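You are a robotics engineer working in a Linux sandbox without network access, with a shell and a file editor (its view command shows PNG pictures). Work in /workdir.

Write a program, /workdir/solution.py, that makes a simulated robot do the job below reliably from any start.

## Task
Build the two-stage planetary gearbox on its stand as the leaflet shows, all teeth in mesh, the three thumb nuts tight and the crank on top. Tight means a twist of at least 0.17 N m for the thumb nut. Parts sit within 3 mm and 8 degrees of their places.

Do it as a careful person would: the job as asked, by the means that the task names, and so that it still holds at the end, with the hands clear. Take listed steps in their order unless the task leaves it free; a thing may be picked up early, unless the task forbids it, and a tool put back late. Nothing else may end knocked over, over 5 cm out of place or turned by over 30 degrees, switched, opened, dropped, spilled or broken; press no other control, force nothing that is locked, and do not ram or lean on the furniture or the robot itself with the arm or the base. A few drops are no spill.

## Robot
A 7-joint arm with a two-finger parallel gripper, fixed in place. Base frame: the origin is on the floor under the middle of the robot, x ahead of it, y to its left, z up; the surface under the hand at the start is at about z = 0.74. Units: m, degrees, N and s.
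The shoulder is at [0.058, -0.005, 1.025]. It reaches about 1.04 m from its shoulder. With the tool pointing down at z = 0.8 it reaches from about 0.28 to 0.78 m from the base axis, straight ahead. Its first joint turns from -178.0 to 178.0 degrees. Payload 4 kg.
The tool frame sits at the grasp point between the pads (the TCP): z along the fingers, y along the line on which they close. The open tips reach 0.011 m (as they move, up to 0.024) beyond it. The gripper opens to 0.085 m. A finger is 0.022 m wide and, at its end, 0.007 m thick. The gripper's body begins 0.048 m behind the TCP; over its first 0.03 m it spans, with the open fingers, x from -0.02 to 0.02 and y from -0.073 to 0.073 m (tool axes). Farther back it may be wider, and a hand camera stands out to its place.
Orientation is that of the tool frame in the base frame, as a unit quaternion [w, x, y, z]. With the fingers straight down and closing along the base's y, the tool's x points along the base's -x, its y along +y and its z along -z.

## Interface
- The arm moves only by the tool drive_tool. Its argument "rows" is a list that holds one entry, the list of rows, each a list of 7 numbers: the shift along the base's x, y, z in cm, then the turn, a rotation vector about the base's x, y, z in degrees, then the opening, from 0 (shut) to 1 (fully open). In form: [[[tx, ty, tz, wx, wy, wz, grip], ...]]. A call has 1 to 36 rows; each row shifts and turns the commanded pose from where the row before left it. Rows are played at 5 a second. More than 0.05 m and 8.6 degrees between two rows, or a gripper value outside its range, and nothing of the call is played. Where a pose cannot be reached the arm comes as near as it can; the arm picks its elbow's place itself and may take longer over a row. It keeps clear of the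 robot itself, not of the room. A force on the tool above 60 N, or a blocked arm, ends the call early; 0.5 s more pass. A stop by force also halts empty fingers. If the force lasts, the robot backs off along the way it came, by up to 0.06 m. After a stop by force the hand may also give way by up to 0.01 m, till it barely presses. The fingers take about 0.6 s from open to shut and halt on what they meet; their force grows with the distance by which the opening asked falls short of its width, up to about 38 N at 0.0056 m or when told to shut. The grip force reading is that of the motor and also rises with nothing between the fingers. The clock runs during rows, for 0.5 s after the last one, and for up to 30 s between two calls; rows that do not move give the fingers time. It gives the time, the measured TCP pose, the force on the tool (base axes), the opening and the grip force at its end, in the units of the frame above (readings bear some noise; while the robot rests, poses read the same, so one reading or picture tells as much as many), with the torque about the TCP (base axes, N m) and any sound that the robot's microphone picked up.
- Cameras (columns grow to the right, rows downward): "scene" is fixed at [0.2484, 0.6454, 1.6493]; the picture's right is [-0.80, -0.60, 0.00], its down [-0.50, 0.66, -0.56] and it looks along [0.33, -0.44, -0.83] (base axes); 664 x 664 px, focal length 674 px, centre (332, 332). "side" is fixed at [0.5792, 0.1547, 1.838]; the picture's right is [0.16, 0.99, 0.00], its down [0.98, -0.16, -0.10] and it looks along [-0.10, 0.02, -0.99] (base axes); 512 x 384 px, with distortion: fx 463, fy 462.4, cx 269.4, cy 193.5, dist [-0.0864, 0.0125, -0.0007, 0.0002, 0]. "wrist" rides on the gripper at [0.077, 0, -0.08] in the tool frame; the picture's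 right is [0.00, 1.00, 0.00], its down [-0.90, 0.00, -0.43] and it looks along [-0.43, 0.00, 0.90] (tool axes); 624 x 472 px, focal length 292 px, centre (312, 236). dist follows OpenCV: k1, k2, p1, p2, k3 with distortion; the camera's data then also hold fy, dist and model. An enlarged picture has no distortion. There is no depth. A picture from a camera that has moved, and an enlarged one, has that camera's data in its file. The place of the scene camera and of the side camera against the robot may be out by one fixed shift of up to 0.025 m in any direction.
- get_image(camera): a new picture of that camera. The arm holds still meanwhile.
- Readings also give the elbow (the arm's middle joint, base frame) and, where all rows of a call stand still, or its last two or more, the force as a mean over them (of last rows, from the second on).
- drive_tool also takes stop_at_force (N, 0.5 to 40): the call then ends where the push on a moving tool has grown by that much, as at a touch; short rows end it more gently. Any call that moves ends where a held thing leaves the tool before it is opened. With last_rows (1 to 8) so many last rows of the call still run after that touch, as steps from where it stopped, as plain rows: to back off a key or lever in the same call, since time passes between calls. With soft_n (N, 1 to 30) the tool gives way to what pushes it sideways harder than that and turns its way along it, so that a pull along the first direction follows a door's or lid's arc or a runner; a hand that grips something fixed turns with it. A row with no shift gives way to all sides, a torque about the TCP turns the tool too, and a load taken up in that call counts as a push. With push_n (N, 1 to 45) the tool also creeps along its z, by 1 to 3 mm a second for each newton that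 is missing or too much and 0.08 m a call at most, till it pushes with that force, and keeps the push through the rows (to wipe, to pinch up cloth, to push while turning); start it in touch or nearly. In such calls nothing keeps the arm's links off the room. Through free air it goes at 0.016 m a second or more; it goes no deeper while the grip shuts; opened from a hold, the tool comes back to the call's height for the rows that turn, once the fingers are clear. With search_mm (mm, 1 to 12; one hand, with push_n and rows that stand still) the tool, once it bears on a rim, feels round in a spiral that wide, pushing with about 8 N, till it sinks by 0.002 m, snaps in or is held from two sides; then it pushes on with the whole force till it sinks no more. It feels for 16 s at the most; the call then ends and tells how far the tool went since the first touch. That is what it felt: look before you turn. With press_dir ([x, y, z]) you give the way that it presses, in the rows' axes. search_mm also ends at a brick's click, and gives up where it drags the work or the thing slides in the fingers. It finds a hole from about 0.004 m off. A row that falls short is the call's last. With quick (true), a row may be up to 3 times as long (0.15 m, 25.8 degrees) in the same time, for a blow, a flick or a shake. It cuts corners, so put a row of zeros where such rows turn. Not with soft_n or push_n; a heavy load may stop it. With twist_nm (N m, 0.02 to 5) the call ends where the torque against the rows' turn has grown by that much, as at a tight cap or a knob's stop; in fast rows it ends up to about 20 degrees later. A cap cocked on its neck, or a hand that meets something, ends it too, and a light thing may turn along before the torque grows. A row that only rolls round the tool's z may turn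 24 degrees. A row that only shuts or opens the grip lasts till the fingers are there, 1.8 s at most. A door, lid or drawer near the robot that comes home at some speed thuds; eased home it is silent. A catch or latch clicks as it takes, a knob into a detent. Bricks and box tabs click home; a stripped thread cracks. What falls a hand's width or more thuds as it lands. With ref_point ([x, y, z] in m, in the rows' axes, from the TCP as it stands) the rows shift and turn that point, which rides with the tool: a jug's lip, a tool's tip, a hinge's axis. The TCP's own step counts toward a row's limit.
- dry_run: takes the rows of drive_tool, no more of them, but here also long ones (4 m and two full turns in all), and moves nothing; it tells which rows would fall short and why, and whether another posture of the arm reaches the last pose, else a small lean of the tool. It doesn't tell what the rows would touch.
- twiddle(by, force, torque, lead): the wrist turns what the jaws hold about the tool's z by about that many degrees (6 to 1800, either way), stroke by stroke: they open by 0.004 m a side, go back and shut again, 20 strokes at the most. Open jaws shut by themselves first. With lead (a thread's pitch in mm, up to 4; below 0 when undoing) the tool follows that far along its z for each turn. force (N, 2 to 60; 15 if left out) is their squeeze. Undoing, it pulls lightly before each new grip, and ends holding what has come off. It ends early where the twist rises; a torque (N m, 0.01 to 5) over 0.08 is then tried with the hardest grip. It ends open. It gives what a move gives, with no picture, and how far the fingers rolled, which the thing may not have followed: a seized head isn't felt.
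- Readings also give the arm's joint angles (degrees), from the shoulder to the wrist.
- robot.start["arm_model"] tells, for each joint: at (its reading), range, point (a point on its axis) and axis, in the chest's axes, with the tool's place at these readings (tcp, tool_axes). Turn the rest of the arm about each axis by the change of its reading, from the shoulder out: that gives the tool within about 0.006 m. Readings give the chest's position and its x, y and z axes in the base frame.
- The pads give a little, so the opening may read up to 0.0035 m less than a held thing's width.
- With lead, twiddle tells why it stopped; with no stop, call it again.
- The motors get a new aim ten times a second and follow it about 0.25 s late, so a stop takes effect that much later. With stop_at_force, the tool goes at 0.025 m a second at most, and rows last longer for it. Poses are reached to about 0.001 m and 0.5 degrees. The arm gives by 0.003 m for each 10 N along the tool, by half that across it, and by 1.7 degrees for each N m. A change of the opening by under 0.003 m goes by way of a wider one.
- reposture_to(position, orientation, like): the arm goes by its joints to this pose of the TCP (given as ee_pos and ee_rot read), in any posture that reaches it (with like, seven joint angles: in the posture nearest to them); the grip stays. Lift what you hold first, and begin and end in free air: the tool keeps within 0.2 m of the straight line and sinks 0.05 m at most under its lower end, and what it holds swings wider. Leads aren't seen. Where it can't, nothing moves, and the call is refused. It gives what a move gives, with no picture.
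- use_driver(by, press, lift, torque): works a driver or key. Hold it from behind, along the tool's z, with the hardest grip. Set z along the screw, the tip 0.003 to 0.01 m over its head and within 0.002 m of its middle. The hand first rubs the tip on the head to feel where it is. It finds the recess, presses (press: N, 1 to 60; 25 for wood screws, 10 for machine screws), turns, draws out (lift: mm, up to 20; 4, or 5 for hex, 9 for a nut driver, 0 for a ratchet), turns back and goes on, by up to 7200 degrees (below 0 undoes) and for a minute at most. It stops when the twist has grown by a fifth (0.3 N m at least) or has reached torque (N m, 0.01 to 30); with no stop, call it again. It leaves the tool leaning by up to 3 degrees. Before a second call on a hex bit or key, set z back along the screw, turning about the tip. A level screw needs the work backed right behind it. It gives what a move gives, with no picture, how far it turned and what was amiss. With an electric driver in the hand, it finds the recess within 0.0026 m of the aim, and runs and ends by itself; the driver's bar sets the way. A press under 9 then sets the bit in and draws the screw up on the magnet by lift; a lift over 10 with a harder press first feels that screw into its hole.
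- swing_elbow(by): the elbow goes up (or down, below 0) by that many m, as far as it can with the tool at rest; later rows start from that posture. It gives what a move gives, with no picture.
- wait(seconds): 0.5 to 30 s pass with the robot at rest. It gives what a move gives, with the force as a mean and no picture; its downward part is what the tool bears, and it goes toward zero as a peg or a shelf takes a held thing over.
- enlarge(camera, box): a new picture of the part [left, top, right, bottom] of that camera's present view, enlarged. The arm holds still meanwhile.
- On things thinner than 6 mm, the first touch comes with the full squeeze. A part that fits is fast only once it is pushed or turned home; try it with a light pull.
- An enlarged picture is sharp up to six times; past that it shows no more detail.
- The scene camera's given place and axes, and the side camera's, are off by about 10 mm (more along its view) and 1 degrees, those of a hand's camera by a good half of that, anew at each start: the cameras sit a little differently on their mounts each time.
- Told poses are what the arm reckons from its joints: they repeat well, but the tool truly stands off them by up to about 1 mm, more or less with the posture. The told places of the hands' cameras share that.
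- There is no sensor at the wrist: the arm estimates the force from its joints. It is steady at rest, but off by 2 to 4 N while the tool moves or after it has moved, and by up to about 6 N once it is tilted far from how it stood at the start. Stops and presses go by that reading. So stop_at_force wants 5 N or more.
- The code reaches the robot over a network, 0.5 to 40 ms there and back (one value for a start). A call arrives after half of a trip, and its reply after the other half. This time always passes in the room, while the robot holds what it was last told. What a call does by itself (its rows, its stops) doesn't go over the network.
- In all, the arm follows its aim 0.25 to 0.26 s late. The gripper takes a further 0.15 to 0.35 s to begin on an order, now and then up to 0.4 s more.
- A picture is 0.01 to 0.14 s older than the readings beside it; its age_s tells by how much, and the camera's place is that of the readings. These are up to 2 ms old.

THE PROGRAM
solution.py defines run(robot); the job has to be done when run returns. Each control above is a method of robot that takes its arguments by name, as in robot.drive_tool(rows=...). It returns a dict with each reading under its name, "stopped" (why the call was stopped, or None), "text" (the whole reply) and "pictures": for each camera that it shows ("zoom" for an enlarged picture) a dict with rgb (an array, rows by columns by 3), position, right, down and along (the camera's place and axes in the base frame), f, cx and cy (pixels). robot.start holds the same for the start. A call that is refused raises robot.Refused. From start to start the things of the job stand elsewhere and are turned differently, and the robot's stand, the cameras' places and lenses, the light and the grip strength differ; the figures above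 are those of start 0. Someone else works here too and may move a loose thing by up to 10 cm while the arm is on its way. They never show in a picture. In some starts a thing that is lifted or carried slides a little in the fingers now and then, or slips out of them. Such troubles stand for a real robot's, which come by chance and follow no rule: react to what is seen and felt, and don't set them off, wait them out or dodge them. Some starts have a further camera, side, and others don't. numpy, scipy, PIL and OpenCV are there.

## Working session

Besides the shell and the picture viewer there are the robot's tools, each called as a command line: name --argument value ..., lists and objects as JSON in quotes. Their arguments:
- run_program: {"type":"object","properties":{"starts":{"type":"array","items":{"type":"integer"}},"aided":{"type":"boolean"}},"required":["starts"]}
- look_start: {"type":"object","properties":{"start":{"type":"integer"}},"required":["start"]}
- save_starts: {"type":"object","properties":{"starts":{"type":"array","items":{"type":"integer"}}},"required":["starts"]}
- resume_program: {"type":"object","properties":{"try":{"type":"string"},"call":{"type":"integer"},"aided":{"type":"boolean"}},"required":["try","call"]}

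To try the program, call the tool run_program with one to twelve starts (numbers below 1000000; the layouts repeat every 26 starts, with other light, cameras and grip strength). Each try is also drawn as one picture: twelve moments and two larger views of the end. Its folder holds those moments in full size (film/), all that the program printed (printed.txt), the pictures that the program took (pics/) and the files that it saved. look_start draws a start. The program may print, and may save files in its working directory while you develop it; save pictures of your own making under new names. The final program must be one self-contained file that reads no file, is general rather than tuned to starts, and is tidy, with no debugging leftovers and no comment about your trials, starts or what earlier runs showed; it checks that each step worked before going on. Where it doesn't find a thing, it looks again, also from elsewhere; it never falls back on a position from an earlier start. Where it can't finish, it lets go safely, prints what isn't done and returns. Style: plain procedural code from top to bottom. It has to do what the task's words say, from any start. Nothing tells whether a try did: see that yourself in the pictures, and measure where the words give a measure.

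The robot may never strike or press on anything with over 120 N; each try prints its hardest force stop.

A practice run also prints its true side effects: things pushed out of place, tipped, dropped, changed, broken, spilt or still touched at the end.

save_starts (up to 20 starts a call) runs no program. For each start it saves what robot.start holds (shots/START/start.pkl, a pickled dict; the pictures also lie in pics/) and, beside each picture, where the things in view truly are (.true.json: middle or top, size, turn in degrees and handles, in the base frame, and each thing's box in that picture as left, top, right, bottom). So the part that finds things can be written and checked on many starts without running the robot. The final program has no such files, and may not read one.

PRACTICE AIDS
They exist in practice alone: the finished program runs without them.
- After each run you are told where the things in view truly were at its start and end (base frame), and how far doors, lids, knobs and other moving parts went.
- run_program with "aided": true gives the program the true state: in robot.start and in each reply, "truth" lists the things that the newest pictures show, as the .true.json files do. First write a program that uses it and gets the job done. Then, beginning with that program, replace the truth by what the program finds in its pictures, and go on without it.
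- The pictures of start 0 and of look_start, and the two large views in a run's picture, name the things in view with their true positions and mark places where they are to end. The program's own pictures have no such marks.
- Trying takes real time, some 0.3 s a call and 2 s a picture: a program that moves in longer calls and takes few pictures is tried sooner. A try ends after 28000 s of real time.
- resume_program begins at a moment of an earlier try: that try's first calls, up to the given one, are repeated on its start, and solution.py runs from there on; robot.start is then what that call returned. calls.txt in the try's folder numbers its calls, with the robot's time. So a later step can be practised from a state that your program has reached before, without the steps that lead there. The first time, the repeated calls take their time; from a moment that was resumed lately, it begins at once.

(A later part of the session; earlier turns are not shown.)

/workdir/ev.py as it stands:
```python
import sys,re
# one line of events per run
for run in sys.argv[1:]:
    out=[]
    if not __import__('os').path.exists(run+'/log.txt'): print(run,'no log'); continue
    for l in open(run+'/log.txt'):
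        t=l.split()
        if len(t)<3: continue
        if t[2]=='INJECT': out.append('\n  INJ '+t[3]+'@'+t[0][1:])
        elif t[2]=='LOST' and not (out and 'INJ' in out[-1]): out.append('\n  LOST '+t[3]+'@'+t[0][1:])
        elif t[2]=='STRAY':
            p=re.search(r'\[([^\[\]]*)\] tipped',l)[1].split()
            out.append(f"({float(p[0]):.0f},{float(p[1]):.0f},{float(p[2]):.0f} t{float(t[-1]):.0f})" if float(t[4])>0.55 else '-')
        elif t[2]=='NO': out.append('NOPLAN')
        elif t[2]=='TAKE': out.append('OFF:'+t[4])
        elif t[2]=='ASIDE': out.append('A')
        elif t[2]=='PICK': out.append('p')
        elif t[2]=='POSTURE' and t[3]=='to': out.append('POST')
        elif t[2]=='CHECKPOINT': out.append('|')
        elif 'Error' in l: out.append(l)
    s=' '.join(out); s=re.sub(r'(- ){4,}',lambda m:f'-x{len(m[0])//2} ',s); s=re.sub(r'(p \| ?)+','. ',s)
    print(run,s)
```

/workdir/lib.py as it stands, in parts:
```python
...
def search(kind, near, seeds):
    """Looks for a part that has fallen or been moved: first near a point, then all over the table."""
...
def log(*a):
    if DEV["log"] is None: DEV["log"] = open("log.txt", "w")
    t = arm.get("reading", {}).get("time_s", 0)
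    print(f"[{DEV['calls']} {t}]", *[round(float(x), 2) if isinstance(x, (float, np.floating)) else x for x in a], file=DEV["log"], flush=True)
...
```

run_program --starts '[293,342,390,391,392,394,395,397,398,399,401,402]'

```text
start 293: the program ran to its end; ended at 1390 s after 499 calls; force stops 0; side effects: none; picture: runs/028_start293/film.png
truly, at the start (base frame, m): planet gear middle [0.55, 0.579, 0.75], turned -81.0 degrees; planet gear middle [0.691, 0.587, 0.75], turned 78.0 degrees; planet gear middle [0.792, 0.576, 0.75], turned 134.0 degrees; planet carrier middle [0.511, 0.409, 0.752], turned 2.0 degrees; sun gear middle [0.424, 0.606, 0.755], turned -100.0 degrees; ring gear middle [0.64, 0.451, 0.745], turned 10.0 degrees; planet gear middle [0.461, 0.011, 0.75], turned -108.0 degrees; planet gear middle [0.65, -0.04, 0.75], turned -5.0 degrees; planet gear middle [0.749, 0.022, 0.75], turned 152.0 degrees; planet carrier middle [0.662, -0.125, 0.752], turned 18.0 degrees; sun gear middle [0.498, -0.076, 0.755], turned -69.0 degrees; ring gear middle [0.604, 0.084, 0.745], turned -101.0 degrees; spacer middle [0.433, 0.429, 0.75], turned -153.0 degrees; spacer middle [0.424, 0.486, 0.75], turned 55.0 degrees; spacer middle [0.454, 0.154, 0.75], turned 12.0 degrees; crank middle [0.493, 0.501, 0.757], turned 116.0 degrees
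truly, at the end (base frame, m): planet gear middle [0.63, 0.296, 0.811], turned -106.0 degrees; planet gear middle [0.585, 0.27, 0.811], turned 16.0 degrees; planet gear middle [0.63, 0.244, 0.811], turned 74.0 degrees; planet carrier middle [0.619, 0.264, 0.805], turned 30.0 degrees; sun gear middle [0.615, 0.27, 0.786], turned -150.0 degrees; ring gear middle [0.61, 0.279, 0.806], turned 30.0 degrees; planet gear middle [0.586, 0.27, 0.781], turned -75.0 degrees; planet gear middle [0.63, 0.244, 0.781], turned -45.0 degrees; planet gear middle [0.631, 0.296, 0.781], turned -105.0 degrees; planet carrier middle [0.619, 0.264, 0.775], turned 30.0 degrees; sun gear middle [0.615, 0.27, 0.816], turned -30.0 degrees; ring gear middle [0.626, 0.27, 0.776], turned -90.0 degrees; spacer middle [0.683, 0.27, 0.791], turned 143.0 degrees; spacer middle [0.581, 0.329, 0.791], turned 35.0 degrees; spacer middle [0.581, 0.211, 0.791], turned 82.0 degrees; crank middle [0.615, 0.267, 0.839], turned -90.0 degrees
The gearbox is built.

start 342: the program ran to its end; ended at 1353 s after 452 calls; force stops 0; side effects: none; picture: runs/028_start342/film.png
truly, at the start (base frame, m): planet gear middle [0.403, 0.202, 0.75], turned 28.0 degrees; planet gear middle [0.759, 0.289, 0.75], turned 64.0 degrees; planet gear middle [0.56, 0.412, 0.75], turned 74.0 degrees; planet carrier middle [0.383, 0.294, 0.752], turned -155.0 degrees; sun gear middle [0.703, 0.418, 0.755], turned -61.0 degrees; ring gear middle [0.573, 0.29, 0.745], turned -87.0 degrees; planet gear middle [0.572, -0.277, 0.75], turned 99.0 degrees; planet gear middle [0.467, -0.35, 0.75], turned 24.0 degrees; planet gear middle [0.689, -0.289, 0.75], turned -30.0 degrees; planet carrier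 middle [0.413, -0.154, 0.752], turned -165.0 degrees; sun gear middle [0.487, -0.264, 0.755], turned -176.0 degrees; ring gear middle [0.567, -0.092, 0.745], turned 69.0 degrees; spacer middle [0.467, 0.328, 0.75], turned 51.0 degrees; spacer middle [0.436, -0.08, 0.75], turned 125.0 degrees; spacer middle [0.516, 0.183, 0.75], turned 118.0 degrees; crank middle [0.411, 0.456, 0.757], turned -132.0 degrees
truly, at the end (base frame, m): planet gear middle [0.535, 0.07, 0.811], turned 44.0 degrees; planet gear middle [0.58, 0.044, 0.811], turned 15.0 degrees; planet gear middle [0.58, 0.096, 0.811], turned 75.0 degrees; planet carrier middle [0.568, 0.076, 0.805], turned 150.0 degrees; sun gear middle [0.565, 0.071, 0.816], turned -90.0 degrees; ring gear middle [0.576, 0.07, 0.776], turned -90.0 degrees; planet gear middle [0.58, 0.044, 0.781], turned 46.0 degrees; planet gear middle [0.535, 0.07, 0.781], turned 106.0 degrees; planet gear middle [0.58, 0.096, 0.781], turned 46.0 degrees; planet carrier middle [0.558, 0.07, 0.775], turned -91.0 degrees; sun gear middle [0.565, 0.07, 0.786], turned -150.0 degrees; ring gear middle [0.56, 0.079, 0.806], turned 30.0 degrees; spacer middle [0.531, 0.129, 0.791], turned 24.0 degrees; spacer middle [0.531, 0.012, 0.791], turned -159.0 degrees; spacer middle [0.633, 0.07, 0.791], turned 13.0 degrees; crank middle [0.565, 0.068, 0.839], turned -90.0 degrees
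The gearbox is built.

start 390: the program ran to its end; ended at 1506 s after 523 calls; force stops 0; side effects: none; picture: runs/028_start390/film.png
truly, at the start (base frame, m): planet gear middle [0.752, 0.423, 0.75], turned 27.0 degrees; planet gear middle [0.648, 0.568, 0.75], turned -42.0 degrees; planet gear middle [0.715, 0.522, 0.75], turned -15.0 degrees; planet carrier middle [0.41, 0.347, 0.752], turned -123.0 degrees; sun gear middle [0.584, 0.486, 0.755], turned 174.0 degrees; ring gear middle [0.602, 0.372, 0.745], turned -99.0 degrees; planet gear middle [0.677, -0.183, 0.75], turned 79.0 degrees; planet gear middle [0.521, -0.264, 0.75], turned 128.0 degrees; planet gear middle [0.711, -0.111, 0.75], turned 61.0 degrees; planet carrier middle [0.449, -0.048, 0.752], turned 11.0 degrees; sun gear middle [0.38, -0.152, 0.755], turned 45.0 degrees; ring gear middle [0.588, -0.044, 0.745], turned -87.0 degrees; spacer middle [0.485, 0.291, 0.75], turned 9.0 degrees; spacer middle [0.492, 0.377, 0.75], turned 100.0 degrees; spacer middle [0.594, 0.057, 0.75], turned 35.0 degrees; crank middle [0.447, 0.513, 0.757], turned -155.0 degrees
truly, at the end (base frame, m): planet gear middle [0.58, 0.144, 0.811], turned -16.0 degrees; planet gear middle [0.536, 0.171, 0.811], turned -76.0 degrees; planet gear middle [0.58, 0.196, 0.811], turned 15.0 degrees; planet carrier middle [0.558, 0.171, 0.805], turned -91.0 degrees; sun gear middle [0.565, 0.17, 0.816], turned 90.0 degrees; ring gear middle [0.56, 0.161, 0.806], turned 150.0 degrees; planet gear middle [0.58, 0.144, 0.781], turned 45.0 degrees; planet gear middle [0.535, 0.17, 0.781], turned -135.0 degrees; planet gear middle [0.58, 0.196, 0.781], turned -166.0 degrees; planet carrier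 middle [0.568, 0.164, 0.775], turned 30.0 degrees; sun gear middle [0.565, 0.17, 0.786], turned 90.0 degrees; ring gear middle [0.576, 0.17, 0.776], turned -90.0 degrees; spacer middle [0.531, 0.111, 0.791], turned -20.0 degrees; spacer middle [0.531, 0.229, 0.791], turned 86.0 degrees; spacer middle [0.634, 0.17, 0.791], turned -20.0 degrees; crank middle [0.565, 0.167, 0.839], turned -90.0 degrees
The gearbox is built.

start 391: the program ran to its end; ended at 1743 s after 638 calls; force stops 0; side effects: none; picture: runs/028_start391/film.png
truly, at the start (base frame, m): planet gear middle [0.32, 0.751, 0.75], turned -22.0 degrees; planet gear middle [0.003, 0.558, 0.75], turned -158.0 degrees; planet gear middle [0.242, 0.729, 0.75], turned 78.0 degrees; planet carrier middle [0.16, 0.404, 0.752], turned -24.0 degrees; sun gear middle [0.095, 0.485, 0.755], turned 60.0 degrees; ring gear middle [0.28, 0.519, 0.745], turned -123.0 degrees; planet gear middle [0.744, 0.237, 0.75], turned 15.0 degrees; planet gear middle [0.653, 0.036, 0.75], turned 62.0 degrees; planet gear middle [0.657, 0.125, 0.75], turned -48.0 degrees; planet carrier middle [0.417, 0.135, 0.752], turned -118.0 degrees; sun gear middle [0.595, 0.013, 0.755], turned -152.0 degrees; ring gear middle [0.555, 0.255, 0.745], turned -145.0 degrees; spacer middle [0.25, 0.35, 0.75], turned -4.0 degrees; spacer middle [0.514, 0.144, 0.75], turned -41.0 degrees; spacer middle [0.458, 0.05, 0.75], turned 53.0 degrees; crank middle [0.12, 0.589, 0.757], turned -172.0 degrees
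truly, at the end (base frame, m): planet gear middle [0.4, 0.357, 0.811], turned -92.0 degrees; planet gear middle [0.413, 0.407, 0.781], turned -119.0 degrees; planet gear middle [0.413, 0.407, 0.811], turned 118.0 degrees; planet carrier middle [0.416, 0.373, 0.775], turned -45.0 degrees; sun gear middle [0.421, 0.379, 0.816], turned 15.0 degrees; ring gear middle [0.424, 0.368, 0.776], turned -165.0 degrees; planet gear middle [0.45, 0.371, 0.811], turned -32.0 degrees; planet gear middle [0.45, 0.371, 0.781], turned 59.0 degrees; planet gear middle [0.4, 0.357, 0.781], turned 1.0 degrees; planet carrier middle [0.416, 0.373, 0.805], turned -45.0 degrees; sun gear middle [0.421, 0.379, 0.786], turned -105.0 degrees; ring gear middle [0.428, 0.386, 0.806], turned -45.0 degrees; spacer middle [0.355, 0.396, 0.791], turned -82.0 degrees; spacer middle [0.469, 0.426, 0.791], turned -25.0 degrees; spacer middle [0.439, 0.313, 0.791], turned -160.0 degrees; crank middle [0.423, 0.376, 0.839], turned -45.0 degrees
The gearbox is built.

start 392: the program ran to its end; ended at 1428 s after 503 calls; force stops 0; side effects: none; picture: runs/028_start392/film.png
truly, at the start (base frame, m): planet gear middle [0.628, 0.592, 0.75], turned -113.0 degrees; planet gear middle [0.481, 0.456, 0.75], turned -8.0 degrees; planet gear middle [0.724, 0.444, 0.75], turned -164.0 degrees; planet carrier middle [0.455, 0.372, 0.752], turned -143.0 degrees; sun gear middle [0.49, 0.195, 0.755], turned 15.0 degrees; ring gear middle [0.595, 0.367, 0.745], turned 86.0 degrees; planet gear middle [0.752, -0.134, 0.75], turned -125.0 degrees; planet gear middle [0.759, -0.212, 0.75], turned -80.0 degrees; planet gear middle [0.57, -0.303, 0.75], turned -71.0 degrees; planet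 carrier middle [0.473, -0.084, 0.752], turned 72.0 degrees; sun gear middle [0.529, -0.182, 0.755], turned 31.0 degrees; ring gear middle [0.632, -0.062, 0.745], turned -94.0 degrees; spacer middle [0.476, 0.012, 0.75], turned 1.0 degrees; spacer middle [0.42, 0.256, 0.75], turned 19.0 degrees; spacer middle [0.535, -0.071, 0.75], turned -169.0 degrees; crank middle [0.567, 0.499, 0.757], turned -29.0 degrees
truly, at the end (base frame, m): planet gear middle [0.63, 0.197, 0.811], turned -75.0 degrees; planet gear middle [0.63, 0.196, 0.781], turned -16.0 degrees; planet gear middle [0.585, 0.17, 0.811], turned 135.0 degrees; planet carrier middle [0.619, 0.177, 0.805], turned 152.0 degrees; sun gear middle [0.615, 0.171, 0.816], turned 30.0 degrees; ring gear middle [0.61, 0.179, 0.806], turned 30.0 degrees; planet gear middle [0.585, 0.17, 0.781], turned -45.0 degrees; planet gear middle [0.63, 0.145, 0.811], turned -135.0 degrees; planet gear middle [0.63, 0.144, 0.781], turned -74.0 degrees; planet carrier middle [0.619, 0.177, 0.775], turned 150.0 degrees; sun gear middle [0.615, 0.171, 0.786], turned 32.0 degrees; ring gear middle [0.625, 0.17, 0.776], turned -90.0 degrees; spacer middle [0.581, 0.229, 0.791], turned 105.0 degrees; spacer middle [0.683, 0.17, 0.791], turned -23.0 degrees; spacer middle [0.581, 0.111, 0.791], turned -95.0 degrees; crank middle [0.616, 0.168, 0.839], turned -90.0 degrees
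The gearbox is built.

start 394: the program ran to its end; ended at 1217 s after 432 calls; force stops 0; side effects: none; picture: runs/028_start394/film.png
truly, at the start (base frame, m): planet gear middle [0.403, 0.202, 0.75], turned 28.0 degrees; planet gear middle [0.759, 0.289, 0.75], turned 64.0 degrees; planet gear middle [0.56, 0.412, 0.75], turned 74.0 degrees; planet carrier middle [0.383, 0.294, 0.752], turned -155.0 degrees; sun gear middle [0.703, 0.418, 0.755], turned -61.0 degrees; ring gear middle [0.573, 0.29, 0.745], turned -87.0 degrees; planet gear middle [0.572, -0.277, 0.75], turned 99.0 degrees; planet gear middle [0.467, -0.35, 0.75], turned 24.0 degrees; planet gear middle [0.689, -0.289, 0.75], turned -30.0 degrees; planet carrier middle [0.413, -0.154, 0.752], turned -165.0 degrees; sun gear middle [0.487, -0.264, 0.755], turned -176.0 degrees; ring gear middle [0.567, -0.092, 0.745], turned 69.0 degrees; spacer middle [0.467, 0.328, 0.75], turned 51.0 degrees; spacer middle [0.436, -0.08, 0.75], turned 125.0 degrees; spacer middle [0.516, 0.183, 0.75], turned 118.0 degrees; crank middle [0.411, 0.456, 0.757], turned -132.0 degrees
truly, at the end (base frame, m): planet gear middle [0.535, 0.07, 0.811], turned 16.0 degrees; planet gear middle [0.58, 0.097, 0.811], turned 137.0 degrees; planet gear middle [0.58, 0.096, 0.781], turned 76.0 degrees; planet carrier middle [0.569, 0.077, 0.805], turned 151.0 degrees; sun gear middle [0.565, 0.07, 0.816], turned -149.0 degrees; ring gear middle [0.576, 0.07, 0.776], turned -90.0 degrees; planet gear middle [0.535, 0.07, 0.781], turned -165.0 degrees; planet gear middle [0.58, 0.045, 0.811], turned -15.0 degrees; planet gear middle [0.581, 0.044, 0.781], turned -105.0 degrees; planet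 carrier middle [0.558, 0.07, 0.775], turned -89.0 degrees; sun gear middle [0.565, 0.071, 0.786], turned -149.0 degrees; ring gear middle [0.56, 0.061, 0.806], turned 150.0 degrees; spacer middle [0.633, 0.071, 0.791], turned 46.0 degrees; spacer middle [0.531, 0.011, 0.791], turned 85.0 degrees; spacer middle [0.531, 0.129, 0.791], turned -52.0 degrees; crank middle [0.565, 0.068, 0.839], turned -89.0 degrees
The gearbox is built.

start 395: the program ran to its end; ended at 1516 s after 477 calls; force stops 0; side effects: none; picture: runs/028_start395/film.png
truly, at the start (base frame, m): planet gear middle [0.568, -0.044, 0.75], turned -23.0 degrees; planet gear middle [0.679, -0.273, 0.75], turned 102.0 degrees; planet gear middle [0.683, -0.169, 0.75], turned -26.0 degrees; planet carrier middle [0.307, -0.29, 0.752], turned 50.0 degrees; sun gear middle [0.782, -0.269, 0.755], turned -119.0 degrees; ring gear middle [0.528, -0.279, 0.745], turned -134.0 degrees; planet gear middle [0.087, -0.633, 0.75], turned 133.0 degrees; planet gear middle [0.012, -0.69, 0.75], turned -128.0 degrees; planet gear middle [0.14, -0.67, 0.75], turned 30.0 degrees; planet carrier middle [0.116, -0.49, 0.752], turned 74.0 degrees; sun gear middle [0.203, -0.806, 0.755], turned -126.0 degrees; ring gear middle [0.219, -0.593, 0.745], turned -135.0 degrees; spacer middle [0.465, -0.077, 0.75], turned -83.0 degrees; spacer middle [0.629, -0.23, 0.75], turned -31.0 degrees; spacer middle [0.528, -0.005, 0.75], turned 24.0 degrees; crank middle [0.529, -0.122, 0.757], turned -33.0 degrees
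truly, at the end (base frame, m): planet gear middle [0.358, -0.4, 0.811], turned -31.0 degrees; planet gear middle [0.408, -0.414, 0.811], turned 121.0 degrees; planet gear middle [0.407, -0.413, 0.781], turned 29.0 degrees; planet carrier middle [0.386, -0.419, 0.805], turned 103.0 degrees; sun gear middle [0.378, -0.421, 0.786], turned 164.0 degrees; ring gear middle [0.386, -0.429, 0.776], turned -135.0 degrees; planet gear middle [0.37, -0.449, 0.811], turned 117.0 degrees; planet gear middle [0.357, -0.4, 0.781], turned -120.0 degrees; planet gear middle [0.371, -0.45, 0.781], turned 0.0 degrees; planet carrier middle [0.385, -0.419, 0.775], turned 105.0 degrees; sun gear middle [0.378, -0.421, 0.816], turned -75.0 degrees; ring gear middle [0.381, -0.411, 0.806], turned -16.0 degrees; spacer middle [0.313, -0.439, 0.791], turned 172.0 degrees; spacer middle [0.396, -0.355, 0.791], turned -128.0 degrees; spacer middle [0.426, -0.469, 0.791], turned -21.0 degrees; crank middle [0.376, -0.423, 0.839], turned -135.0 degrees
The gearbox is built.

start 397: the program ran to its end; ended at 1515 s after 513 calls; force stops 0; side effects: none; picture: runs/028_start397/film.png
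truly, at the start (base frame, m): planet gear middle [0.55, 0.579, 0.75], turned -81.0 degrees; planet gear middle [0.691, 0.587, 0.75], turned 78.0 degrees; planet gear middle [0.792, 0.576, 0.75], turned 134.0 degrees; planet carrier middle [0.511, 0.409, 0.752], turned 2.0 degrees; sun gear middle [0.423, 0.607, 0.755], turned -100.0 degrees; ring gear middle [0.64, 0.452, 0.745], turned 11.0 degrees; planet gear middle [0.461, 0.011, 0.75], turned -108.0 degrees; planet gear middle [0.65, -0.04, 0.75], turned -5.0 degrees; planet gear middle [0.749, 0.023, 0.75], turned 152.0 degrees; planet carrier middle [0.662, -0.125, 0.752], turned 18.0 degrees; sun gear middle [0.498, -0.076, 0.755], turned -69.0 degrees; ring gear middle [0.604, 0.084, 0.745], turned -101.0 degrees; spacer middle [0.432, 0.429, 0.75], turned -153.0 degrees; spacer middle [0.423, 0.486, 0.75], turned 55.0 degrees; spacer middle [0.454, 0.154, 0.75], turned 12.0 degrees; crank middle [0.492, 0.501, 0.757], turned 116.0 degrees
truly, at the end (base frame, m): planet gear middle [0.63, 0.296, 0.811], turned -73.0 degrees; planet gear middle [0.585, 0.27, 0.811], turned 16.0 degrees; planet gear middle [0.63, 0.244, 0.811], turned 75.0 degrees; planet carrier middle [0.619, 0.263, 0.805], turned 30.0 degrees; sun gear middle [0.615, 0.27, 0.816], turned -150.0 degrees; ring gear middle [0.61, 0.279, 0.806], turned 30.0 degrees; planet gear middle [0.63, 0.296, 0.781], turned -15.0 degrees; planet gear middle [0.63, 0.245, 0.781], turned 104.0 degrees; planet gear middle [0.585, 0.27, 0.781], turned 73.0 degrees; planet carrier middle [0.619, 0.264, 0.775], turned 31.0 degrees; sun gear middle [0.615, 0.27, 0.786], turned -30.0 degrees; ring gear middle [0.626, 0.271, 0.776], turned -90.0 degrees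; spacer middle [0.682, 0.27, 0.791], turned 151.0 degrees; spacer middle [0.581, 0.329, 0.791], turned 118.0 degrees; spacer middle [0.581, 0.211, 0.791], turned 33.0 degrees; crank middle [0.615, 0.266, 0.839], turned -90.0 degrees
The gearbox is built.

start 398: the program ran to its end; ended at 1445 s after 484 calls; force stops 0; side effects: none; picture: runs/028_start398/film.png
truly, at the start (base frame, m): planet gear middle [0.361, 0.551, 0.75], turned -11.0 degrees; planet gear middle [0.6, 0.512, 0.75], turned -18.0 degrees; planet gear middle [0.662, 0.462, 0.75], turned -40.0 degrees; planet carrier middle [0.408, 0.328, 0.752], turned -82.0 degrees; sun gear middle [0.563, 0.58, 0.755], turned 178.0 degrees; ring gear middle [0.53, 0.38, 0.745], turned -88.0 degrees; planet gear middle [0.65, -0.162, 0.75], turned 145.0 degrees; planet gear middle [0.394, -0.248, 0.75], turned 32.0 degrees; planet gear middle [0.537, -0.143, 0.75], turned 76.0 degrees; planet carrier middle [0.382, -0.064, 0.752], turned -86.0 degrees; sun gear middle [0.52, -0.216, 0.755], turned 27.0 degrees; ring gear middle [0.526, -0.014, 0.745], turned -88.0 degrees; spacer middle [0.34, 0.209, 0.75], turned -18.0 degrees; spacer middle [0.317, 0.144, 0.75], turned 0.0 degrees; spacer middle [0.419, 0.417, 0.75], turned -61.0 degrees; crank middle [0.475, 0.538, 0.757], turned 84.0 degrees
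truly, at the end (base frame, m): planet gear middle [0.53, 0.196, 0.811], turned 13.0 degrees; planet gear middle [0.53, 0.145, 0.811], turned -135.0 degrees; planet gear middle [0.486, 0.17, 0.811], turned -75.0 degrees; planet carrier middle [0.508, 0.17, 0.805], turned -90.0 degrees; sun gear middle [0.515, 0.17, 0.816], turned 150.0 degrees; ring gear middle [0.526, 0.17, 0.806], turned -90.0 degrees; planet gear middle [0.485, 0.169, 0.781], turned -105.0 degrees; planet gear middle [0.53, 0.196, 0.781], turned 134.0 degrees; planet gear middle [0.531, 0.144, 0.781], turned 42.0 degrees; planet carrier middle [0.519, 0.163, 0.775], turned 32.0 degrees; sun gear middle [0.515, 0.17, 0.786], turned 31.0 degrees; ring gear middle [0.526, 0.17, 0.776], turned -90.0 degrees; spacer middle [0.481, 0.23, 0.791], turned -33.0 degrees; spacer middle [0.48, 0.111, 0.791], turned 39.0 degrees; spacer middle [0.583, 0.17, 0.791], turned -111.0 degrees; crank middle [0.516, 0.167, 0.839], turned -90.0 degrees
The gearbox is built.

start 399: the program ran to its end; ended at 1527 s after 516 calls; force stops 0; side effects: none; picture: runs/028_start399/film.png
truly, at the start (base frame, m): planet gear middle [0.754, 0.436, 0.75], turned -79.0 degrees; planet gear middle [0.455, 0.321, 0.75], turned 153.0 degrees; planet gear middle [0.69, 0.384, 0.75], turned 122.0 degrees; planet carrier middle [0.518, 0.205, 0.752], turned 88.0 degrees; sun gear middle [0.447, 0.249, 0.755], turned 59.0 degrees; ring gear middle [0.638, 0.235, 0.745], turned -93.0 degrees; planet gear middle [0.591, -0.347, 0.75], turned -86.0 degrees; planet gear middle [0.468, -0.328, 0.75], turned 17.0 degrees; planet gear middle [0.68, -0.378, 0.75], turned 10.0 degrees; planet carrier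 middle [0.502, -0.152, 0.752], turned -13.0 degrees; sun gear middle [0.512, -0.241, 0.755], turned -12.0 degrees; ring gear middle [0.638, -0.194, 0.745], turned -87.0 degrees; spacer middle [0.463, -0.017, 0.75], turned 162.0 degrees; spacer middle [0.601, -0.095, 0.75], turned 70.0 degrees; spacer middle [0.511, -0.083, 0.75], turned 171.0 degrees; crank middle [0.511, 0.414, 0.757], turned 9.0 degrees
truly, at the end (base frame, m): planet gear middle [0.586, 0.02, 0.811], turned -104.0 degrees; planet gear middle [0.631, 0.046, 0.781], turned 165.0 degrees; planet gear middle [0.63, 0.046, 0.811], turned 165.0 degrees; planet carrier middle [0.619, 0.013, 0.805], turned 29.0 degrees; sun gear middle [0.615, 0.02, 0.816], turned 30.0 degrees; ring gear middle [0.625, 0.02, 0.806], turned -90.0 degrees; planet gear middle [0.63, -0.006, 0.781], turned -136.0 degrees; planet gear middle [0.585, 0.02, 0.781], turned 75.0 degrees; planet gear middle [0.63, -0.006, 0.811], turned 15.0 degrees; planet carrier middle [0.619, 0.014, 0.775], turned 30.0 degrees; sun gear middle [0.615, 0.02, 0.786], turned 30.0 degrees; ring gear middle [0.626, 0.02, 0.776], turned -90.0 degrees; spacer middle [0.581, -0.038, 0.791], turned -141.0 degrees; spacer middle [0.683, 0.02, 0.791], turned 159.0 degrees; spacer middle [0.581, 0.079, 0.791], turned 96.0 degrees; crank middle [0.615, 0.016, 0.839], turned -90.0 degrees
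The gearbox is built.

start 401: the program ran to its end; ended at 1301 s after 480 calls; force stops 0; side effects: none; picture: runs/028_start401/film.png
truly, at the start (base frame, m): planet gear middle [0.55, 0.633, 0.75], turned 155.0 degrees; planet gear middle [0.411, 0.674, 0.75], turned -173.0 degrees; planet gear middle [0.398, 0.399, 0.75], turned 17.0 degrees; planet carrier middle [0.394, 0.589, 0.752], turned 67.0 degrees; sun gear middle [0.472, 0.674, 0.755], turned -120.0 degrees; ring gear middle [0.529, 0.519, 0.745], turned -97.0 degrees; planet gear middle [0.352, 0.114, 0.75], turned -5.0 degrees; planet gear middle [0.602, -0.067, 0.75], turned -119.0 degrees; planet gear middle [0.74, 0.017, 0.75], turned 29.0 degrees; planet carrier middle [0.482, -0.047, 0.752], turned 159.0 degrees; sun gear middle [0.473, -0.132, 0.755], turned -64.0 degrees; ring gear middle [0.509, 0.101, 0.745], turned -19.0 degrees; spacer middle [0.398, 0.032, 0.75], turned -57.0 degrees; spacer middle [0.316, 0.377, 0.75], turned 18.0 degrees; spacer middle [0.545, 0.417, 0.75], turned 116.0 degrees; crank middle [0.387, 0.489, 0.757], turned 175.0 degrees
truly, at the end (base frame, m): planet gear middle [0.486, 0.27, 0.811], turned 75.0 degrees; planet gear middle [0.53, 0.296, 0.811], turned 166.0 degrees; planet gear middle [0.53, 0.296, 0.781], turned 46.0 degrees; planet carrier middle [0.519, 0.264, 0.805], turned 31.0 degrees; sun gear middle [0.515, 0.27, 0.816], turned 151.0 degrees; ring gear middle [0.526, 0.27, 0.776], turned -90.0 degrees; planet gear middle [0.485, 0.269, 0.781], turned -46.0 degrees; planet gear middle [0.53, 0.244, 0.781], turned -135.0 degrees; planet gear middle [0.531, 0.245, 0.811], turned 105.0 degrees; planet carrier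 middle [0.518, 0.276, 0.775], turned 151.0 degrees; sun gear middle [0.515, 0.27, 0.786], turned -29.0 degrees; ring gear middle [0.51, 0.279, 0.806], turned 30.0 degrees; spacer middle [0.481, 0.211, 0.791], turned -39.0 degrees; spacer middle [0.481, 0.329, 0.791], turned 5.0 degrees; spacer middle [0.583, 0.27, 0.791], turned 68.0 degrees; crank middle [0.515, 0.267, 0.839], turned -89.0 degrees
The gearbox is built.

start 402: the program ran to its end; ended at 1382 s after 471 calls; force stops 0; side effects: none; picture: runs/028_start402/film.png
truly, at the start (base frame, m): planet gear middle [0.293, 0.76, 0.75], turned -140.0 degrees; planet gear middle [0.122, 0.566, 0.75], turned -126.0 degrees; planet gear middle [0.332, 0.679, 0.75], turned 170.0 degrees; planet carrier middle [0.166, 0.443, 0.752], turned 48.0 degrees; sun gear middle [0.268, 0.287, 0.755], turned -45.0 degrees; ring gear middle [0.285, 0.504, 0.745], turned -135.0 degrees; planet gear middle [0.459, 0.177, 0.75], turned 22.0 degrees; planet gear middle [0.577, 0.061, 0.75], turned 33.0 degrees; planet gear middle [0.703, 0.223, 0.75], turned -129.0 degrees; planet carrier middle [0.389, 0.223, 0.752], turned 28.0 degrees; sun gear middle [0.704, 0.092, 0.755], turned 176.0 degrees; ring gear middle [0.576, 0.259, 0.745], turned -35.0 degrees; spacer middle [0.327, 0.286, 0.75], turned -16.0 degrees; spacer middle [0.312, 0.247, 0.75], turned 24.0 degrees; spacer middle [0.045, 0.513, 0.75], turned -81.0 degrees; crank middle [0.162, 0.651, 0.757], turned 58.0 degrees
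truly, at the end (base frame, m): planet gear middle [0.4, 0.357, 0.811], turned -150.0 degrees; planet gear middle [0.414, 0.407, 0.811], turned -120.0 degrees; planet gear middle [0.45, 0.37, 0.811], turned 59.0 degrees; planet carrier middle [0.428, 0.376, 0.775], turned 74.0 degrees; sun gear middle [0.421, 0.378, 0.816], turned -46.0 degrees; ring gear middle [0.424, 0.368, 0.806], turned -165.0 degrees; planet gear middle [0.4, 0.358, 0.781], turned 30.0 degrees; planet gear middle [0.414, 0.408, 0.781], turned 151.0 degrees; planet gear middle [0.45, 0.37, 0.781], turned -150.0 degrees; planet carrier middle [0.429, 0.376, 0.805], turned 75.0 degrees; sun gear middle [0.421, 0.378, 0.786], turned -166.0 degrees; ring gear middle [0.429, 0.386, 0.776], turned -45.0 degrees; spacer middle [0.356, 0.396, 0.791], turned -79.0 degrees; spacer middle [0.439, 0.313, 0.791], turned 114.0 degrees; spacer middle [0.469, 0.427, 0.791], turned -144.0 degrees; crank middle [0.423, 0.376, 0.839], turned -46.0 degrees
The gearbox is built.
```

```bash
cd /workdir && python3 ev.py runs/028_* && for r in runs/028_*; do echo $r $(grep -h "stroke" $r/log.txt | sed -E 's/.*stroke \[([^]]*)\].*/\1/' | awk -F, '{printf "%.2f ", $3}'); done; grep -h "stroke" runs/028_start390/log.txt | head
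```

```text
runs/028_start293 POST | . p A . p A . p A . p A . 
runs/028_start342 | p A . p A . p A . 
runs/028_start390 | . p . p A . p A . p A . p A . 
runs/028_start391 | . p - - (-60,-320,-22 t1) . p 
  LOST ring@246 (6,-176,-23 t0) . p A . p A . p A 
  LOST planet@341 - - (76,301,-23 t1) p 
  LOST planet@377 - - - POST - - POST - (-56,322,-23 t1) . 
runs/028_start392 | . p (-81,193,-23 t0) . p A . p A . p A . 
runs/028_start394 | p A . p A . p A . 
runs/028_start395 | . p A 
  LOST sun@131 (-31,393,-23 t0) . p 
  LOST ring@227 (-1,-233,-23 t0) . p A . p A p 
  LOST nut@414 (32,-310,-22 t0) . 
runs/028_start397 | . p A . p A . p A . 
runs/028_start398 | . p A . p A . p A . 
runs/028_start399 | . p A . p A . p A . p . p A . 
runs/028_start401 | . p A . p A . p A . p A . p 
  LOST crank@453 (-58,134,-23 t0) . 
runs/028_start402 | . p A . p 
  LOST planet@274 (61,267,-23 t0) . 
runs/028_start293 0.00 0.00 0.00 0.00 0.21 -0.22 0.00 0.00 0.00 0.03 0.07 0.24 0.07 0.04 0.00 0.00 0.00 0.00 0.07 0.03 -0.17 -0.15 -0.07
runs/028_start342 0.00 0.00 0.00 0.21 -0.01 0.12 0.00 0.00 0.00 0.00 0.18 0.00 0.00 0.00 0.00 0.19 0.14
runs/028_start390 0.00 0.00 0.00 0.00 0.01 0.01 -0.05 0.04 0.10 0.00 0.00 0.00 0.00 0.27 0.17 0.22 0.19 0.11 0.00 0.00 0.00 0.00 0.11 -0.04 -0.11 -0.02 -0.04
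runs/028_start391 0.00 0.00 0.00 0.00 0.02 0.00 0.00 0.00 0.00 -0.26 0.00 0.00 0.00 0.00 0.03
runs/028_start392 0.00 0.00 0.00 0.00 0.29 0.00 0.00 0.00 0.00 0.44 0.46 0.53 0.57 0.20 0.00 0.00 0.00 0.00 0.40 0.54 0.59 0.45 0.41
runs/028_start394 0.00 0.00 0.00 0.09 0.00 0.00 0.00 -0.11 0.00 0.00 0.00 0.01
runs/028_start395 0.00 0.00 0.00 0.00 0.00 0.28 0.00 0.00 0.00 0.00 0.21 0.00 0.00 0.00 0.00 0.34 -0.04
runs/028_start397 0.00 0.00 0.00 0.00 0.14 0.16 0.07 0.02 0.03 0.00 0.00 0.00 0.00 0.03 -0.02 0.04 -0.01 -0.08 0.00 0.00 0.00 0.00 0.08 0.16 0.16 0.14 0.16
runs/028_start398 0.00 0.00 0.00 0.00 0.04 0.31 0.24 0.14 0.16 0.00 0.00 0.00 0.00 0.05 0.00 0.00 0.00 0.00 0.15 0.17 0.17 0.27 0.24
runs/028_start399 0.00 0.00 0.00 0.00 0.20 0.12 0.30 0.24 0.15 0.00 0.00 0.00 0.14 0.04 0.00 0.00 0.00 0.00 0.17 0.34 0.20 0.30 0.18
runs/028_start401 0.00 0.00 0.00 0.00 0.03 0.00 0.00 0.00 -0.08 0.00 0.00 0.00 0.00 0.25
runs/028_start402 0.00 0.00 0.00 0.00 0.10 0.19 0.20 0.00 0.00 0.00 0.18 0.46 0.18 0.20 0.19 0.00 0.00 0.00 0.00 0.08 0.07 0.14
[352 577.7]    ! twiddle {'by': 1800.0, 'lead': 1.0, 'torque': 0.3, 'force': 20} fingers rolled: 970.0 | strokes: 6 [0.5306, 0.111, 0.8427] [0.7, 0.7, 0.2] 0.04
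[355 646.4]    ! twiddle {'by': 1208.0321599810713, 'lead': 1.0, 'torque': 0.3, 'force': 20} fingers rolled: 840.0 | strokes: 6 [0.531, 0.1108, 0.8407] [-0.5, -0.2, -1.6] 0.04
[358 713.0]    ! twiddle {'by': 367.6546285585573, 'lead': 1.0, 'torque': 0.3, 'force': 20} fingers rolled: 368.0 | strokes: 4 [0.5306, 0.1115, 0.8401] [-0.3, 1.1, 0.2] 0.04
[361 747.2]    ! twiddle {'by': 505.39478611663344, 'lead': 1.0, 'torque': 0.3, 'force': 20} fingers rolled: 505.0 | strokes: 6 [0.5307, 0.1117, 0.8416] [0.4, 1.4, -0.8] 0.04
[365 819.0]    stroke [-0.21, 0.53, 0.01] None 25.0 19.7
[371 832.6]    stroke [-0.03, 0.33, 0.01] None 25.0 19.7
[377 846.7]    stroke [-0.26, 0.48, -0.05] None 25.0 19.6
[383 860.6]    stroke [-0.22, 0.43, 0.04] None 25.0 20.1
[389 874.9]    stroke [-0.22, 0.2, 0.1] None 25.0 20.4
[408 902.7]    ! twiddle {'by': 1800.0, 'lead': 1.0, 'torque': 0.3, 'force': 20} fingers rolled: 830.0 | strokes: 6 [0.5303, 0.2288, 0.8433] [0.3, 0.1, -0.2] 0.04
```

View /workdir/runs/028_start391/film.png

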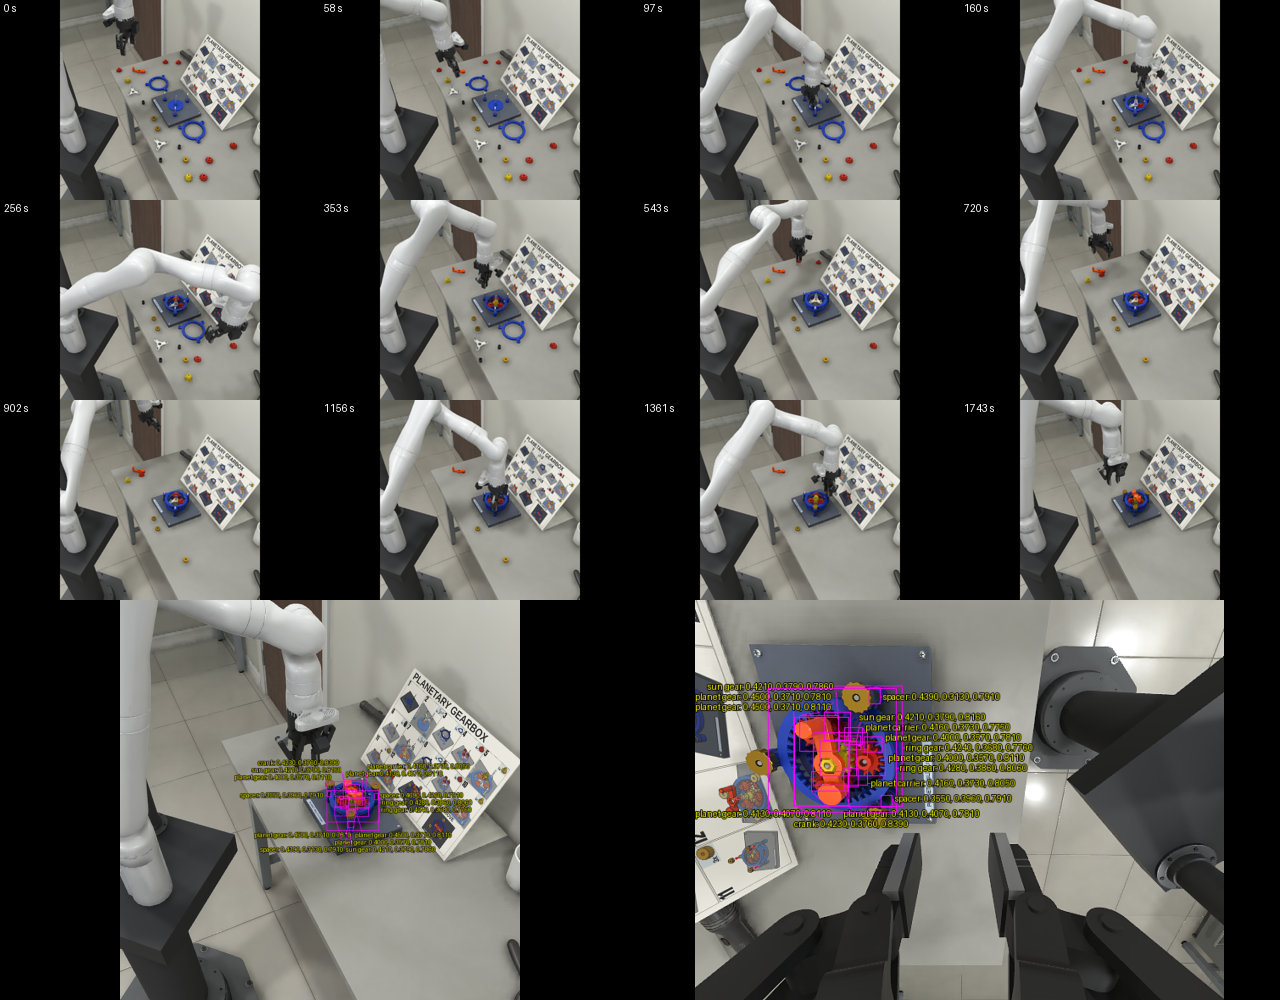

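```bash
cd /workdir && for r in runs/028_*; do echo "$r"; python3 - $r <<'E'
import sys,re
out=[]
for l in open(sys.argv[1]+'/log.txt'):
    m=re.search(r'stroke \[([^\]]*)\] (.*) ([\d.]+) ([\d.]+)$',l)
    if m: out.append(f"tz{float(m[1].split(',')[2]):+.2f}{'S' if m[2]!='None' else ''}"); g=m[4]
    m=re.search(r'nut turned (\S+)',l)
    if m: out[-1]+=f"/{float(m[1]):.1f}"
    if 'CHECKPOINT nut' in l: out.append('|')
print('  grip',g,' '.join(out))
E
done; cat src/x_tight.py; grep -h "SEATED nut" runs/028_start390/log.txt | awk '{print $1,$5,$6,$7,$8,$9,$10}' | tail -30
```

```text
runs/028_start293
  grip 31.6 tz+0.21/-2.0 tz-0.22S/-0.9 | tz+0.03/-3.7 tz+0.07/-2.0 tz+0.24/-1.5 tz+0.07/-1.4 tz+0.04/-1.2 | tz+0.07/-4.0 tz+0.03/-1.4 tz-0.17/-1.3 tz-0.15/-1.2 tz-0.07/-1.1 |
runs/028_start342
  grip 23.7 tz+0.21/-1.2 tz-0.01/-1.1 tz+0.12S/-0.3 | tz+0.18S/-0.3 | tz+0.19/-1.4 tz+0.14S/-0.1 |
runs/028_start390
  grip 19.4 tz+0.01/-1.1 tz+0.01/-0.9 tz-0.05/-0.9 tz+0.04/-1.0 tz+0.10/-0.8 | tz+0.27/-1.6 tz+0.17/-1.3 tz+0.22/-1.3 tz+0.19/-1.3 tz+0.11/-1.3 | tz+0.11/-1.5 tz-0.04/-1.3 tz-0.11/-0.9 tz-0.02/-1.0 tz-0.04/-1.2 |
runs/028_start391
  grip 42.9 tz+0.02S/-0.1 | tz-0.26S/-1.1 | tz+0.03S/0.0 |
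runs/028_start392
  grip 22.8 tz+0.29S/-0.8 | tz+0.44/-1.5 tz+0.46/-1.2 tz+0.53/-1.4 tz+0.57/-1.3 tz+0.20S/-0.6 | tz+0.40/-1.3 tz+0.54/-1.3 tz+0.59/-1.5 tz+0.45/-1.0 tz+0.41/-1.2 |
runs/028_start394
  grip 35.1 tz+0.09S/-0.3 | tz-0.11S/-0.1 | tz+0.01S/-2.2 |
runs/028_start395
  grip 27.0 tz+0.28S/-0.8 | tz+0.21S/-0.2 | tz+0.34/-1.2 tz-0.04S/-0.4 |
runs/028_start397
  grip 21.9 tz+0.14/-1.2 tz+0.16/-0.8 tz+0.07/-1.2 tz+0.02/-1.0 tz+0.03/-0.8 | tz+0.03/-1.1 tz-0.02/-0.9 tz+0.04/-0.9 tz-0.01/-0.8 tz-0.08/-0.8 | tz+0.08/-0.9 tz+0.16/-0.8 tz+0.16/-0.9 tz+0.14/-0.7 tz+0.16/-0.9 |
runs/028_start398
  grip 22.4 tz+0.04/-0.8 tz+0.31/-1.1 tz+0.24/-0.9 tz+0.14/-0.8 tz+0.16/-0.9 | tz+0.05S/-0.3 | tz+0.15/-1.3 tz+0.17/-1.4 tz+0.17/-1.0 tz+0.27/-0.9 tz+0.24/-1.0 |
runs/028_start399
  grip 23.9 tz+0.20/-1.3 tz+0.12/-1.1 tz+0.30/-0.9 tz+0.24/-1.2 tz+0.15/-0.9 | tz+0.14/-1.8 tz+0.04S/-1.0 | tz+0.17/-1.6 tz+0.34/-1.5 tz+0.20/-1.6 tz+0.30/-1.3 tz+0.18/-1.2 |
runs/028_start401
  grip 37.7 tz+0.03S/-0.3 | tz-0.08S/-2.1 | tz+0.25S/-6.2 |
runs/028_start402
  grip 24.5 tz+0.10/-1.6 tz+0.19/-1.1 tz+0.20S/-0.9 | tz+0.18/-1.9 tz+0.46/-1.4 tz+0.18/-1.2 tz+0.20/-1.5 tz+0.19/-0.9 | tz+0.08/-1.0 tz+0.07/-1.1 tz+0.14S/-0.4 |

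def dev_tight(part):
    def tz(): return call("wait", seconds=0.5)["ft_torque"][2]
    def yaw():
        look_at_seat(part); return round(heading(part["pose"][1]), 1)
    set_fingers(40); log("EXP open", tz(), "yaw", yaw())
    # free run for the bias
    out = []
    for k in range(4):
        move(turned(arm["aim"], -3), rest=0, swing=3); out.append(tz())
    log("EXP free", out)
    set_fingers(0); out = []
    for k in range(12):
        move(turned(arm["aim"], -3), rest=0, swing=3); out.append(tz())
    log("EXP shut", out, arm["reading"]["gripper_force"])
    set_fingers(40); log("EXP open", tz(), "yaw", yaw())
    for limit in (0.17, 0.22, 0.27):
        move(turned(arm["aim"], 30)); move(turned(arm["aim"], -3)); set_fingers(0); a = heading(hand()[1])
        stopped = move(turned(arm["aim"], -30), rest=0, swing=2, twist_nm=limit)
        log("EXP limit", limit, bool(stopped), wrap(heading(hand()[1]) - a))
        set_fingers(40)
    log("EXP open", tz(), "yaw", yaw())
_install = install
def install(step):
    return len(cell["built"]) < 17 and _install(step)
[353 0.89 [-0.35 -0.2 4.36] lean 0.13
[356 0.82 [-0.31 -0.18 2.02] lean 0.14
[359 0.9 [-0.02 -0.15 1.1 ] lean
[362 0.86 [ 0.03 -0.01 0.85] lean
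[368 0.88 [ 0.51 -0.57 1.59] lean
[374 0.87 [-0.01 -0. 0.76] lean 0.1
[380 0.89 [ 0.4 -0.53 1.41] lean
[386 0.86 [-0.06 0.03 0.7 ] lean
[392 0.88 [ 0.02 -0.04 0.82] lean
[409 0.86 [-0.12 -0.01 4.68] lean 0.06
[412 0.88 [-0.23 0.01 2.42] lean 0.05
[415 0.9 [-0.19 0.22 0.57] lean 0.14
[418 0.96 [-0.08 0.17 0.72] lean 0.08
[424 0.92 [-0.06 0.14 0.74] lean 0.06
[430 0.93 [-0.07 0.14 0.74] lean 0.04
[436 0.96 [-0.07 0.14 0.74] lean 0.03
[442 0.9 [-0.08 0.12 0.75] lean 0.03
[448 0.92 [-0.06 0.11 0.75] lean 0.08
[465 0.87 [ 0.16 -0.3 4.45] lean
[468 0.9 [ 0.1 -0.23 2.21] lean
[471 0.89 [ 0.23 -0.13 0.74] lean
[474 0.92 [-0.01 -0.03 0.77] lean 0.11
[480 0.94 [-0.07 0.01 0.74] lean 0.09
[486 0.92 [-0.05 0.01 0.74] lean 0.07
[492 0.93 [-0.1 0.06 0.68] lean 0.08
[498 0.85 [-0.11 0.14 0.59] lean 0.09
[504 0.87 [-0.08 0.07 0.68] lean 0.05
```

```bash
cd /workdir && grep -l EXP runs/*/log.txt; for f in $(grep -l EXP runs/*/log.txt); do echo $f; grep EXP $f | cut -c1-220; done | head -90; cat src/x_nut.py | head -60
```

```text
runs/017_start87/log.txt
runs/017_start87/log.txt
[428 967.8] EXP open -0.13 yaw -9.4
[436 976.1] EXP free [-0.03, 0.0, -0.06, 0.16]
[464 1027.2] EXP shut [0.07, 0.03, 0.05, 0.01, -0.09, 0.03, -0.11, -0.08, 0.01, 0.08, 0.07, 0.11] 22.3
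[467 1029.7] EXP open 0.01 yaw -0.7
[473 1057.2] EXP limit 0.17 True 109.57
[478 1066.6] EXP limit 0.22 False -29.6
[483 1076.5] EXP limit 0.27 False -30.19
[486 1079.0] EXP open 0.03 yaw -8.0
[518 1338.2] EXP open 0.03 yaw 44.6
[526 1346.0] EXP free [0.04, 0.07, 0.02, -0.06]
[551 1371.1] EXP shut [-0.03, -0.01, 0.03, 0.1, 0.11, 0.15, 0.14, 0.15, 0.1, 0.02, -0.15, -0.17] 22.7
[554 1373.8] EXP open -0.01 yaw 43.0
[558 1380.0] EXP limit 0.17 True -2.75
[563 1386.8] EXP limit 0.22 True -0.47
[568 1396.8] EXP limit 0.27 False -29.41
[571 1399.4] EXP open 0.08 yaw 42.2


def nut_yaw(part, tag):
    view = look(part["pose"][0] + 12 * UP, 45)
    score, seen = locate(view, "nut", part["pose"], 1.5, 12, (), (0.3, 0.3, 2, 0.3, 0.3, 8), 4)
    dev_fit("nut", view, "nut", seen, score, quiet=True)
    part["pose"] = pose(*seen[0], heading(seen[1]))
    return heading(seen[1])

def curve(part, n, step):
    set_fingers(0)
    play([(np.zeros(3), np.zeros(3))] * 2)
    log("CURVE base", heading(hand()[1]), arm["reading"]["ft_torque"], arm["reading"]["contact_force"], nut_yaw(part, ""))
    for i in range(n):
        play([(np.zeros(3), -step / 2 * UP)] * 2 + [(np.zeros(3), np.zeros(3))])
        log("CURVE", (i + 1) * step, heading(hand()[1]), arm["reading"]["ft_torque"], arm["reading"]["contact_force"], nut_yaw(part, ""))
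    set_fingers(33)
    log("CURVE open", heading(hand()[1]), arm["reading"]["ft_torque"], nut_yaw(part, ""))

def run(robot):
    models.update({kind: make_model(solids) for kind, solids in shapes().items()})
    try:
        dev_restore(robot, RESUME)
        for index, torque in ((15, 0.25), (17, 0.45)):
            step = leaflet_steps()[index]
            fetch("nut")
            place = chain(cell["stand"], step["place"])
            entry = step["tip"] - step["place"][0][2]
            _, room, turn = best_turn(place, 15, 40, obstacles())
            goal = hand_for((place[0], rot_z(turn) @ place[1]))
            travel(shifted(goal, (entry + 25) * UP))
            view = look(place[0] + (entry + 15) * UP, 120)
            measure_held(view)
            place, phase = seat(step, see_stand(view), view)
            goal = hand_for((place[0], rot_z(turn) @ place[1]))
            settle(shifted(goal, (entry + 3) * UP))
            slide(-12 * UP, 1, stop_at_force=6)
            log("touch", hand()[0] - goal[0], entry, arm["reading"]["contact_force"])
            part = dict(in_hand()[0], step=step)
            arm["held"] = None
            for i in range(6):
                r = call("twiddle", by=1800, lead=1.0, torque=torque)
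                arm["opening"] = width() / 85
                part["pose"] = np.r_[place[0][:2], hand()[0][2] - goal[0][2] + place[0][2]], part["pose"][1]
                nut_yaw(part, "")
                log("at", hand()[0] - goal[0], heading(hand()[1]), "nut", part["pose"][0] - place[0])
                move(pose(*place[0][:2], part["pose"][0][2] + 5 + finger_tip(24.5), heading(hand()[1])))
                if i == 0 and index == 15: curve(part, 4, 4)
                if r["stopped"]: break
            curve(part, 24, 3)
            slide(45 * UP, 10)
            cell["built"].append(part)
        step = leaflet_steps()[18]
        install(step)
    except Exception:
        log(traceback.format_exc()); print(traceback.format_exc()[-600:])
```

```bash
cd /workdir && cat > tmp/tq.py <<'E'
import sys,re,ast,glob,numpy as np
rows=[]
for run in sorted(glob.glob('runs/02[0178]_*')):
    try: T={int(l.split()[0]):l for l in open(run+'/trace.txt')}
    except Exception: continue
    def tz(n):
        v=re.findall(r'\[[^\]]*\]',T[n]); return ast.literal_eval(v[3])[2]
    def yaw(n):
        q=ast.literal_eval(re.findall(r'\[[^\]]*\]',T[n])[1]); return 2*np.degrees(np.arctan2(q[2],q[1]))
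    d=[]
    for l in open(run+'/log.txt'):
        m=re.search(r'^\[(\d+) .*stroke \[([^\]]*)\] (.*) ([\d.]+) ([\d.]+)$',l)
        if m:
            n=int(m[1]); g=float(m[5])
            rows.append((g,m[3]!='None',tz(n-1),tz(n),tz(n+1),tz(n+2),(yaw(n+1)-yaw(n)+180)%360-180))
R=np.array(rows,float)
for lo,hi in ((0,21),(21,23),(23,26),(26,33),(33,50)):
    a=R[(R[:,0]>=lo)&(R[:,0]<hi)]; b=a[a[:,1]==0]
    if len(b)>1: print(lo,hi,'n',len(a),'stops %.2f'%a[:,1].mean(),'shut %.3f end %.3f open %.3f back %.3f'%tuple(b[:,2:6].mean(0)),'end-open %.3f +- %.3f'%((b[:,3]-b[:,4]).mean(),(b[:,3]-b[:,4]).std()/len(b)**.5),'dyaw %.3f'%b[:,6].mean())
    else: print(lo,hi,len(a),a[:,1].mean())
E
python3 tmp/tq.py; grep -n CHECKPOINT runs/028_start390/log.txt | tail -6; sed -n 396,402p runs/028_start390/calls.txt | cut -c1-200
```

```text
437:[311 510.6] CHECKPOINT planet real 722 cpu 68
479:[340 556.7] CHECKPOINT sun real 791 cpu 72
546:[394 882.1] CHECKPOINT nut real 1482 cpu 78
613:[450 1184.5] CHECKPOINT nut real 1983 cpu 83
680:[506 1474.5] CHECKPOINT nut real 2418 cpu 89
702:[522 1499.5] CHECKPOINT crank real 2445 cpu 91
396 885.8 s drive_tool
397 885.9 s enlarge
398 887.6 s drive_tool
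399 889.3 s drive_tool
400 891.0 s drive_tool
401 893.0 s drive_tool
402 895.7 s drive_toolTraceback (most recent call last):
  File "/workdir/tmp/tq.py", line 11, in <module>
    for l in open(run+'/log.txt'):
             ~~~~^^^^^^^^^^^^^^^^
FileNotFoundError: [Errno 2] No such file or directory: 'runs/021_start156/log.txt'
```

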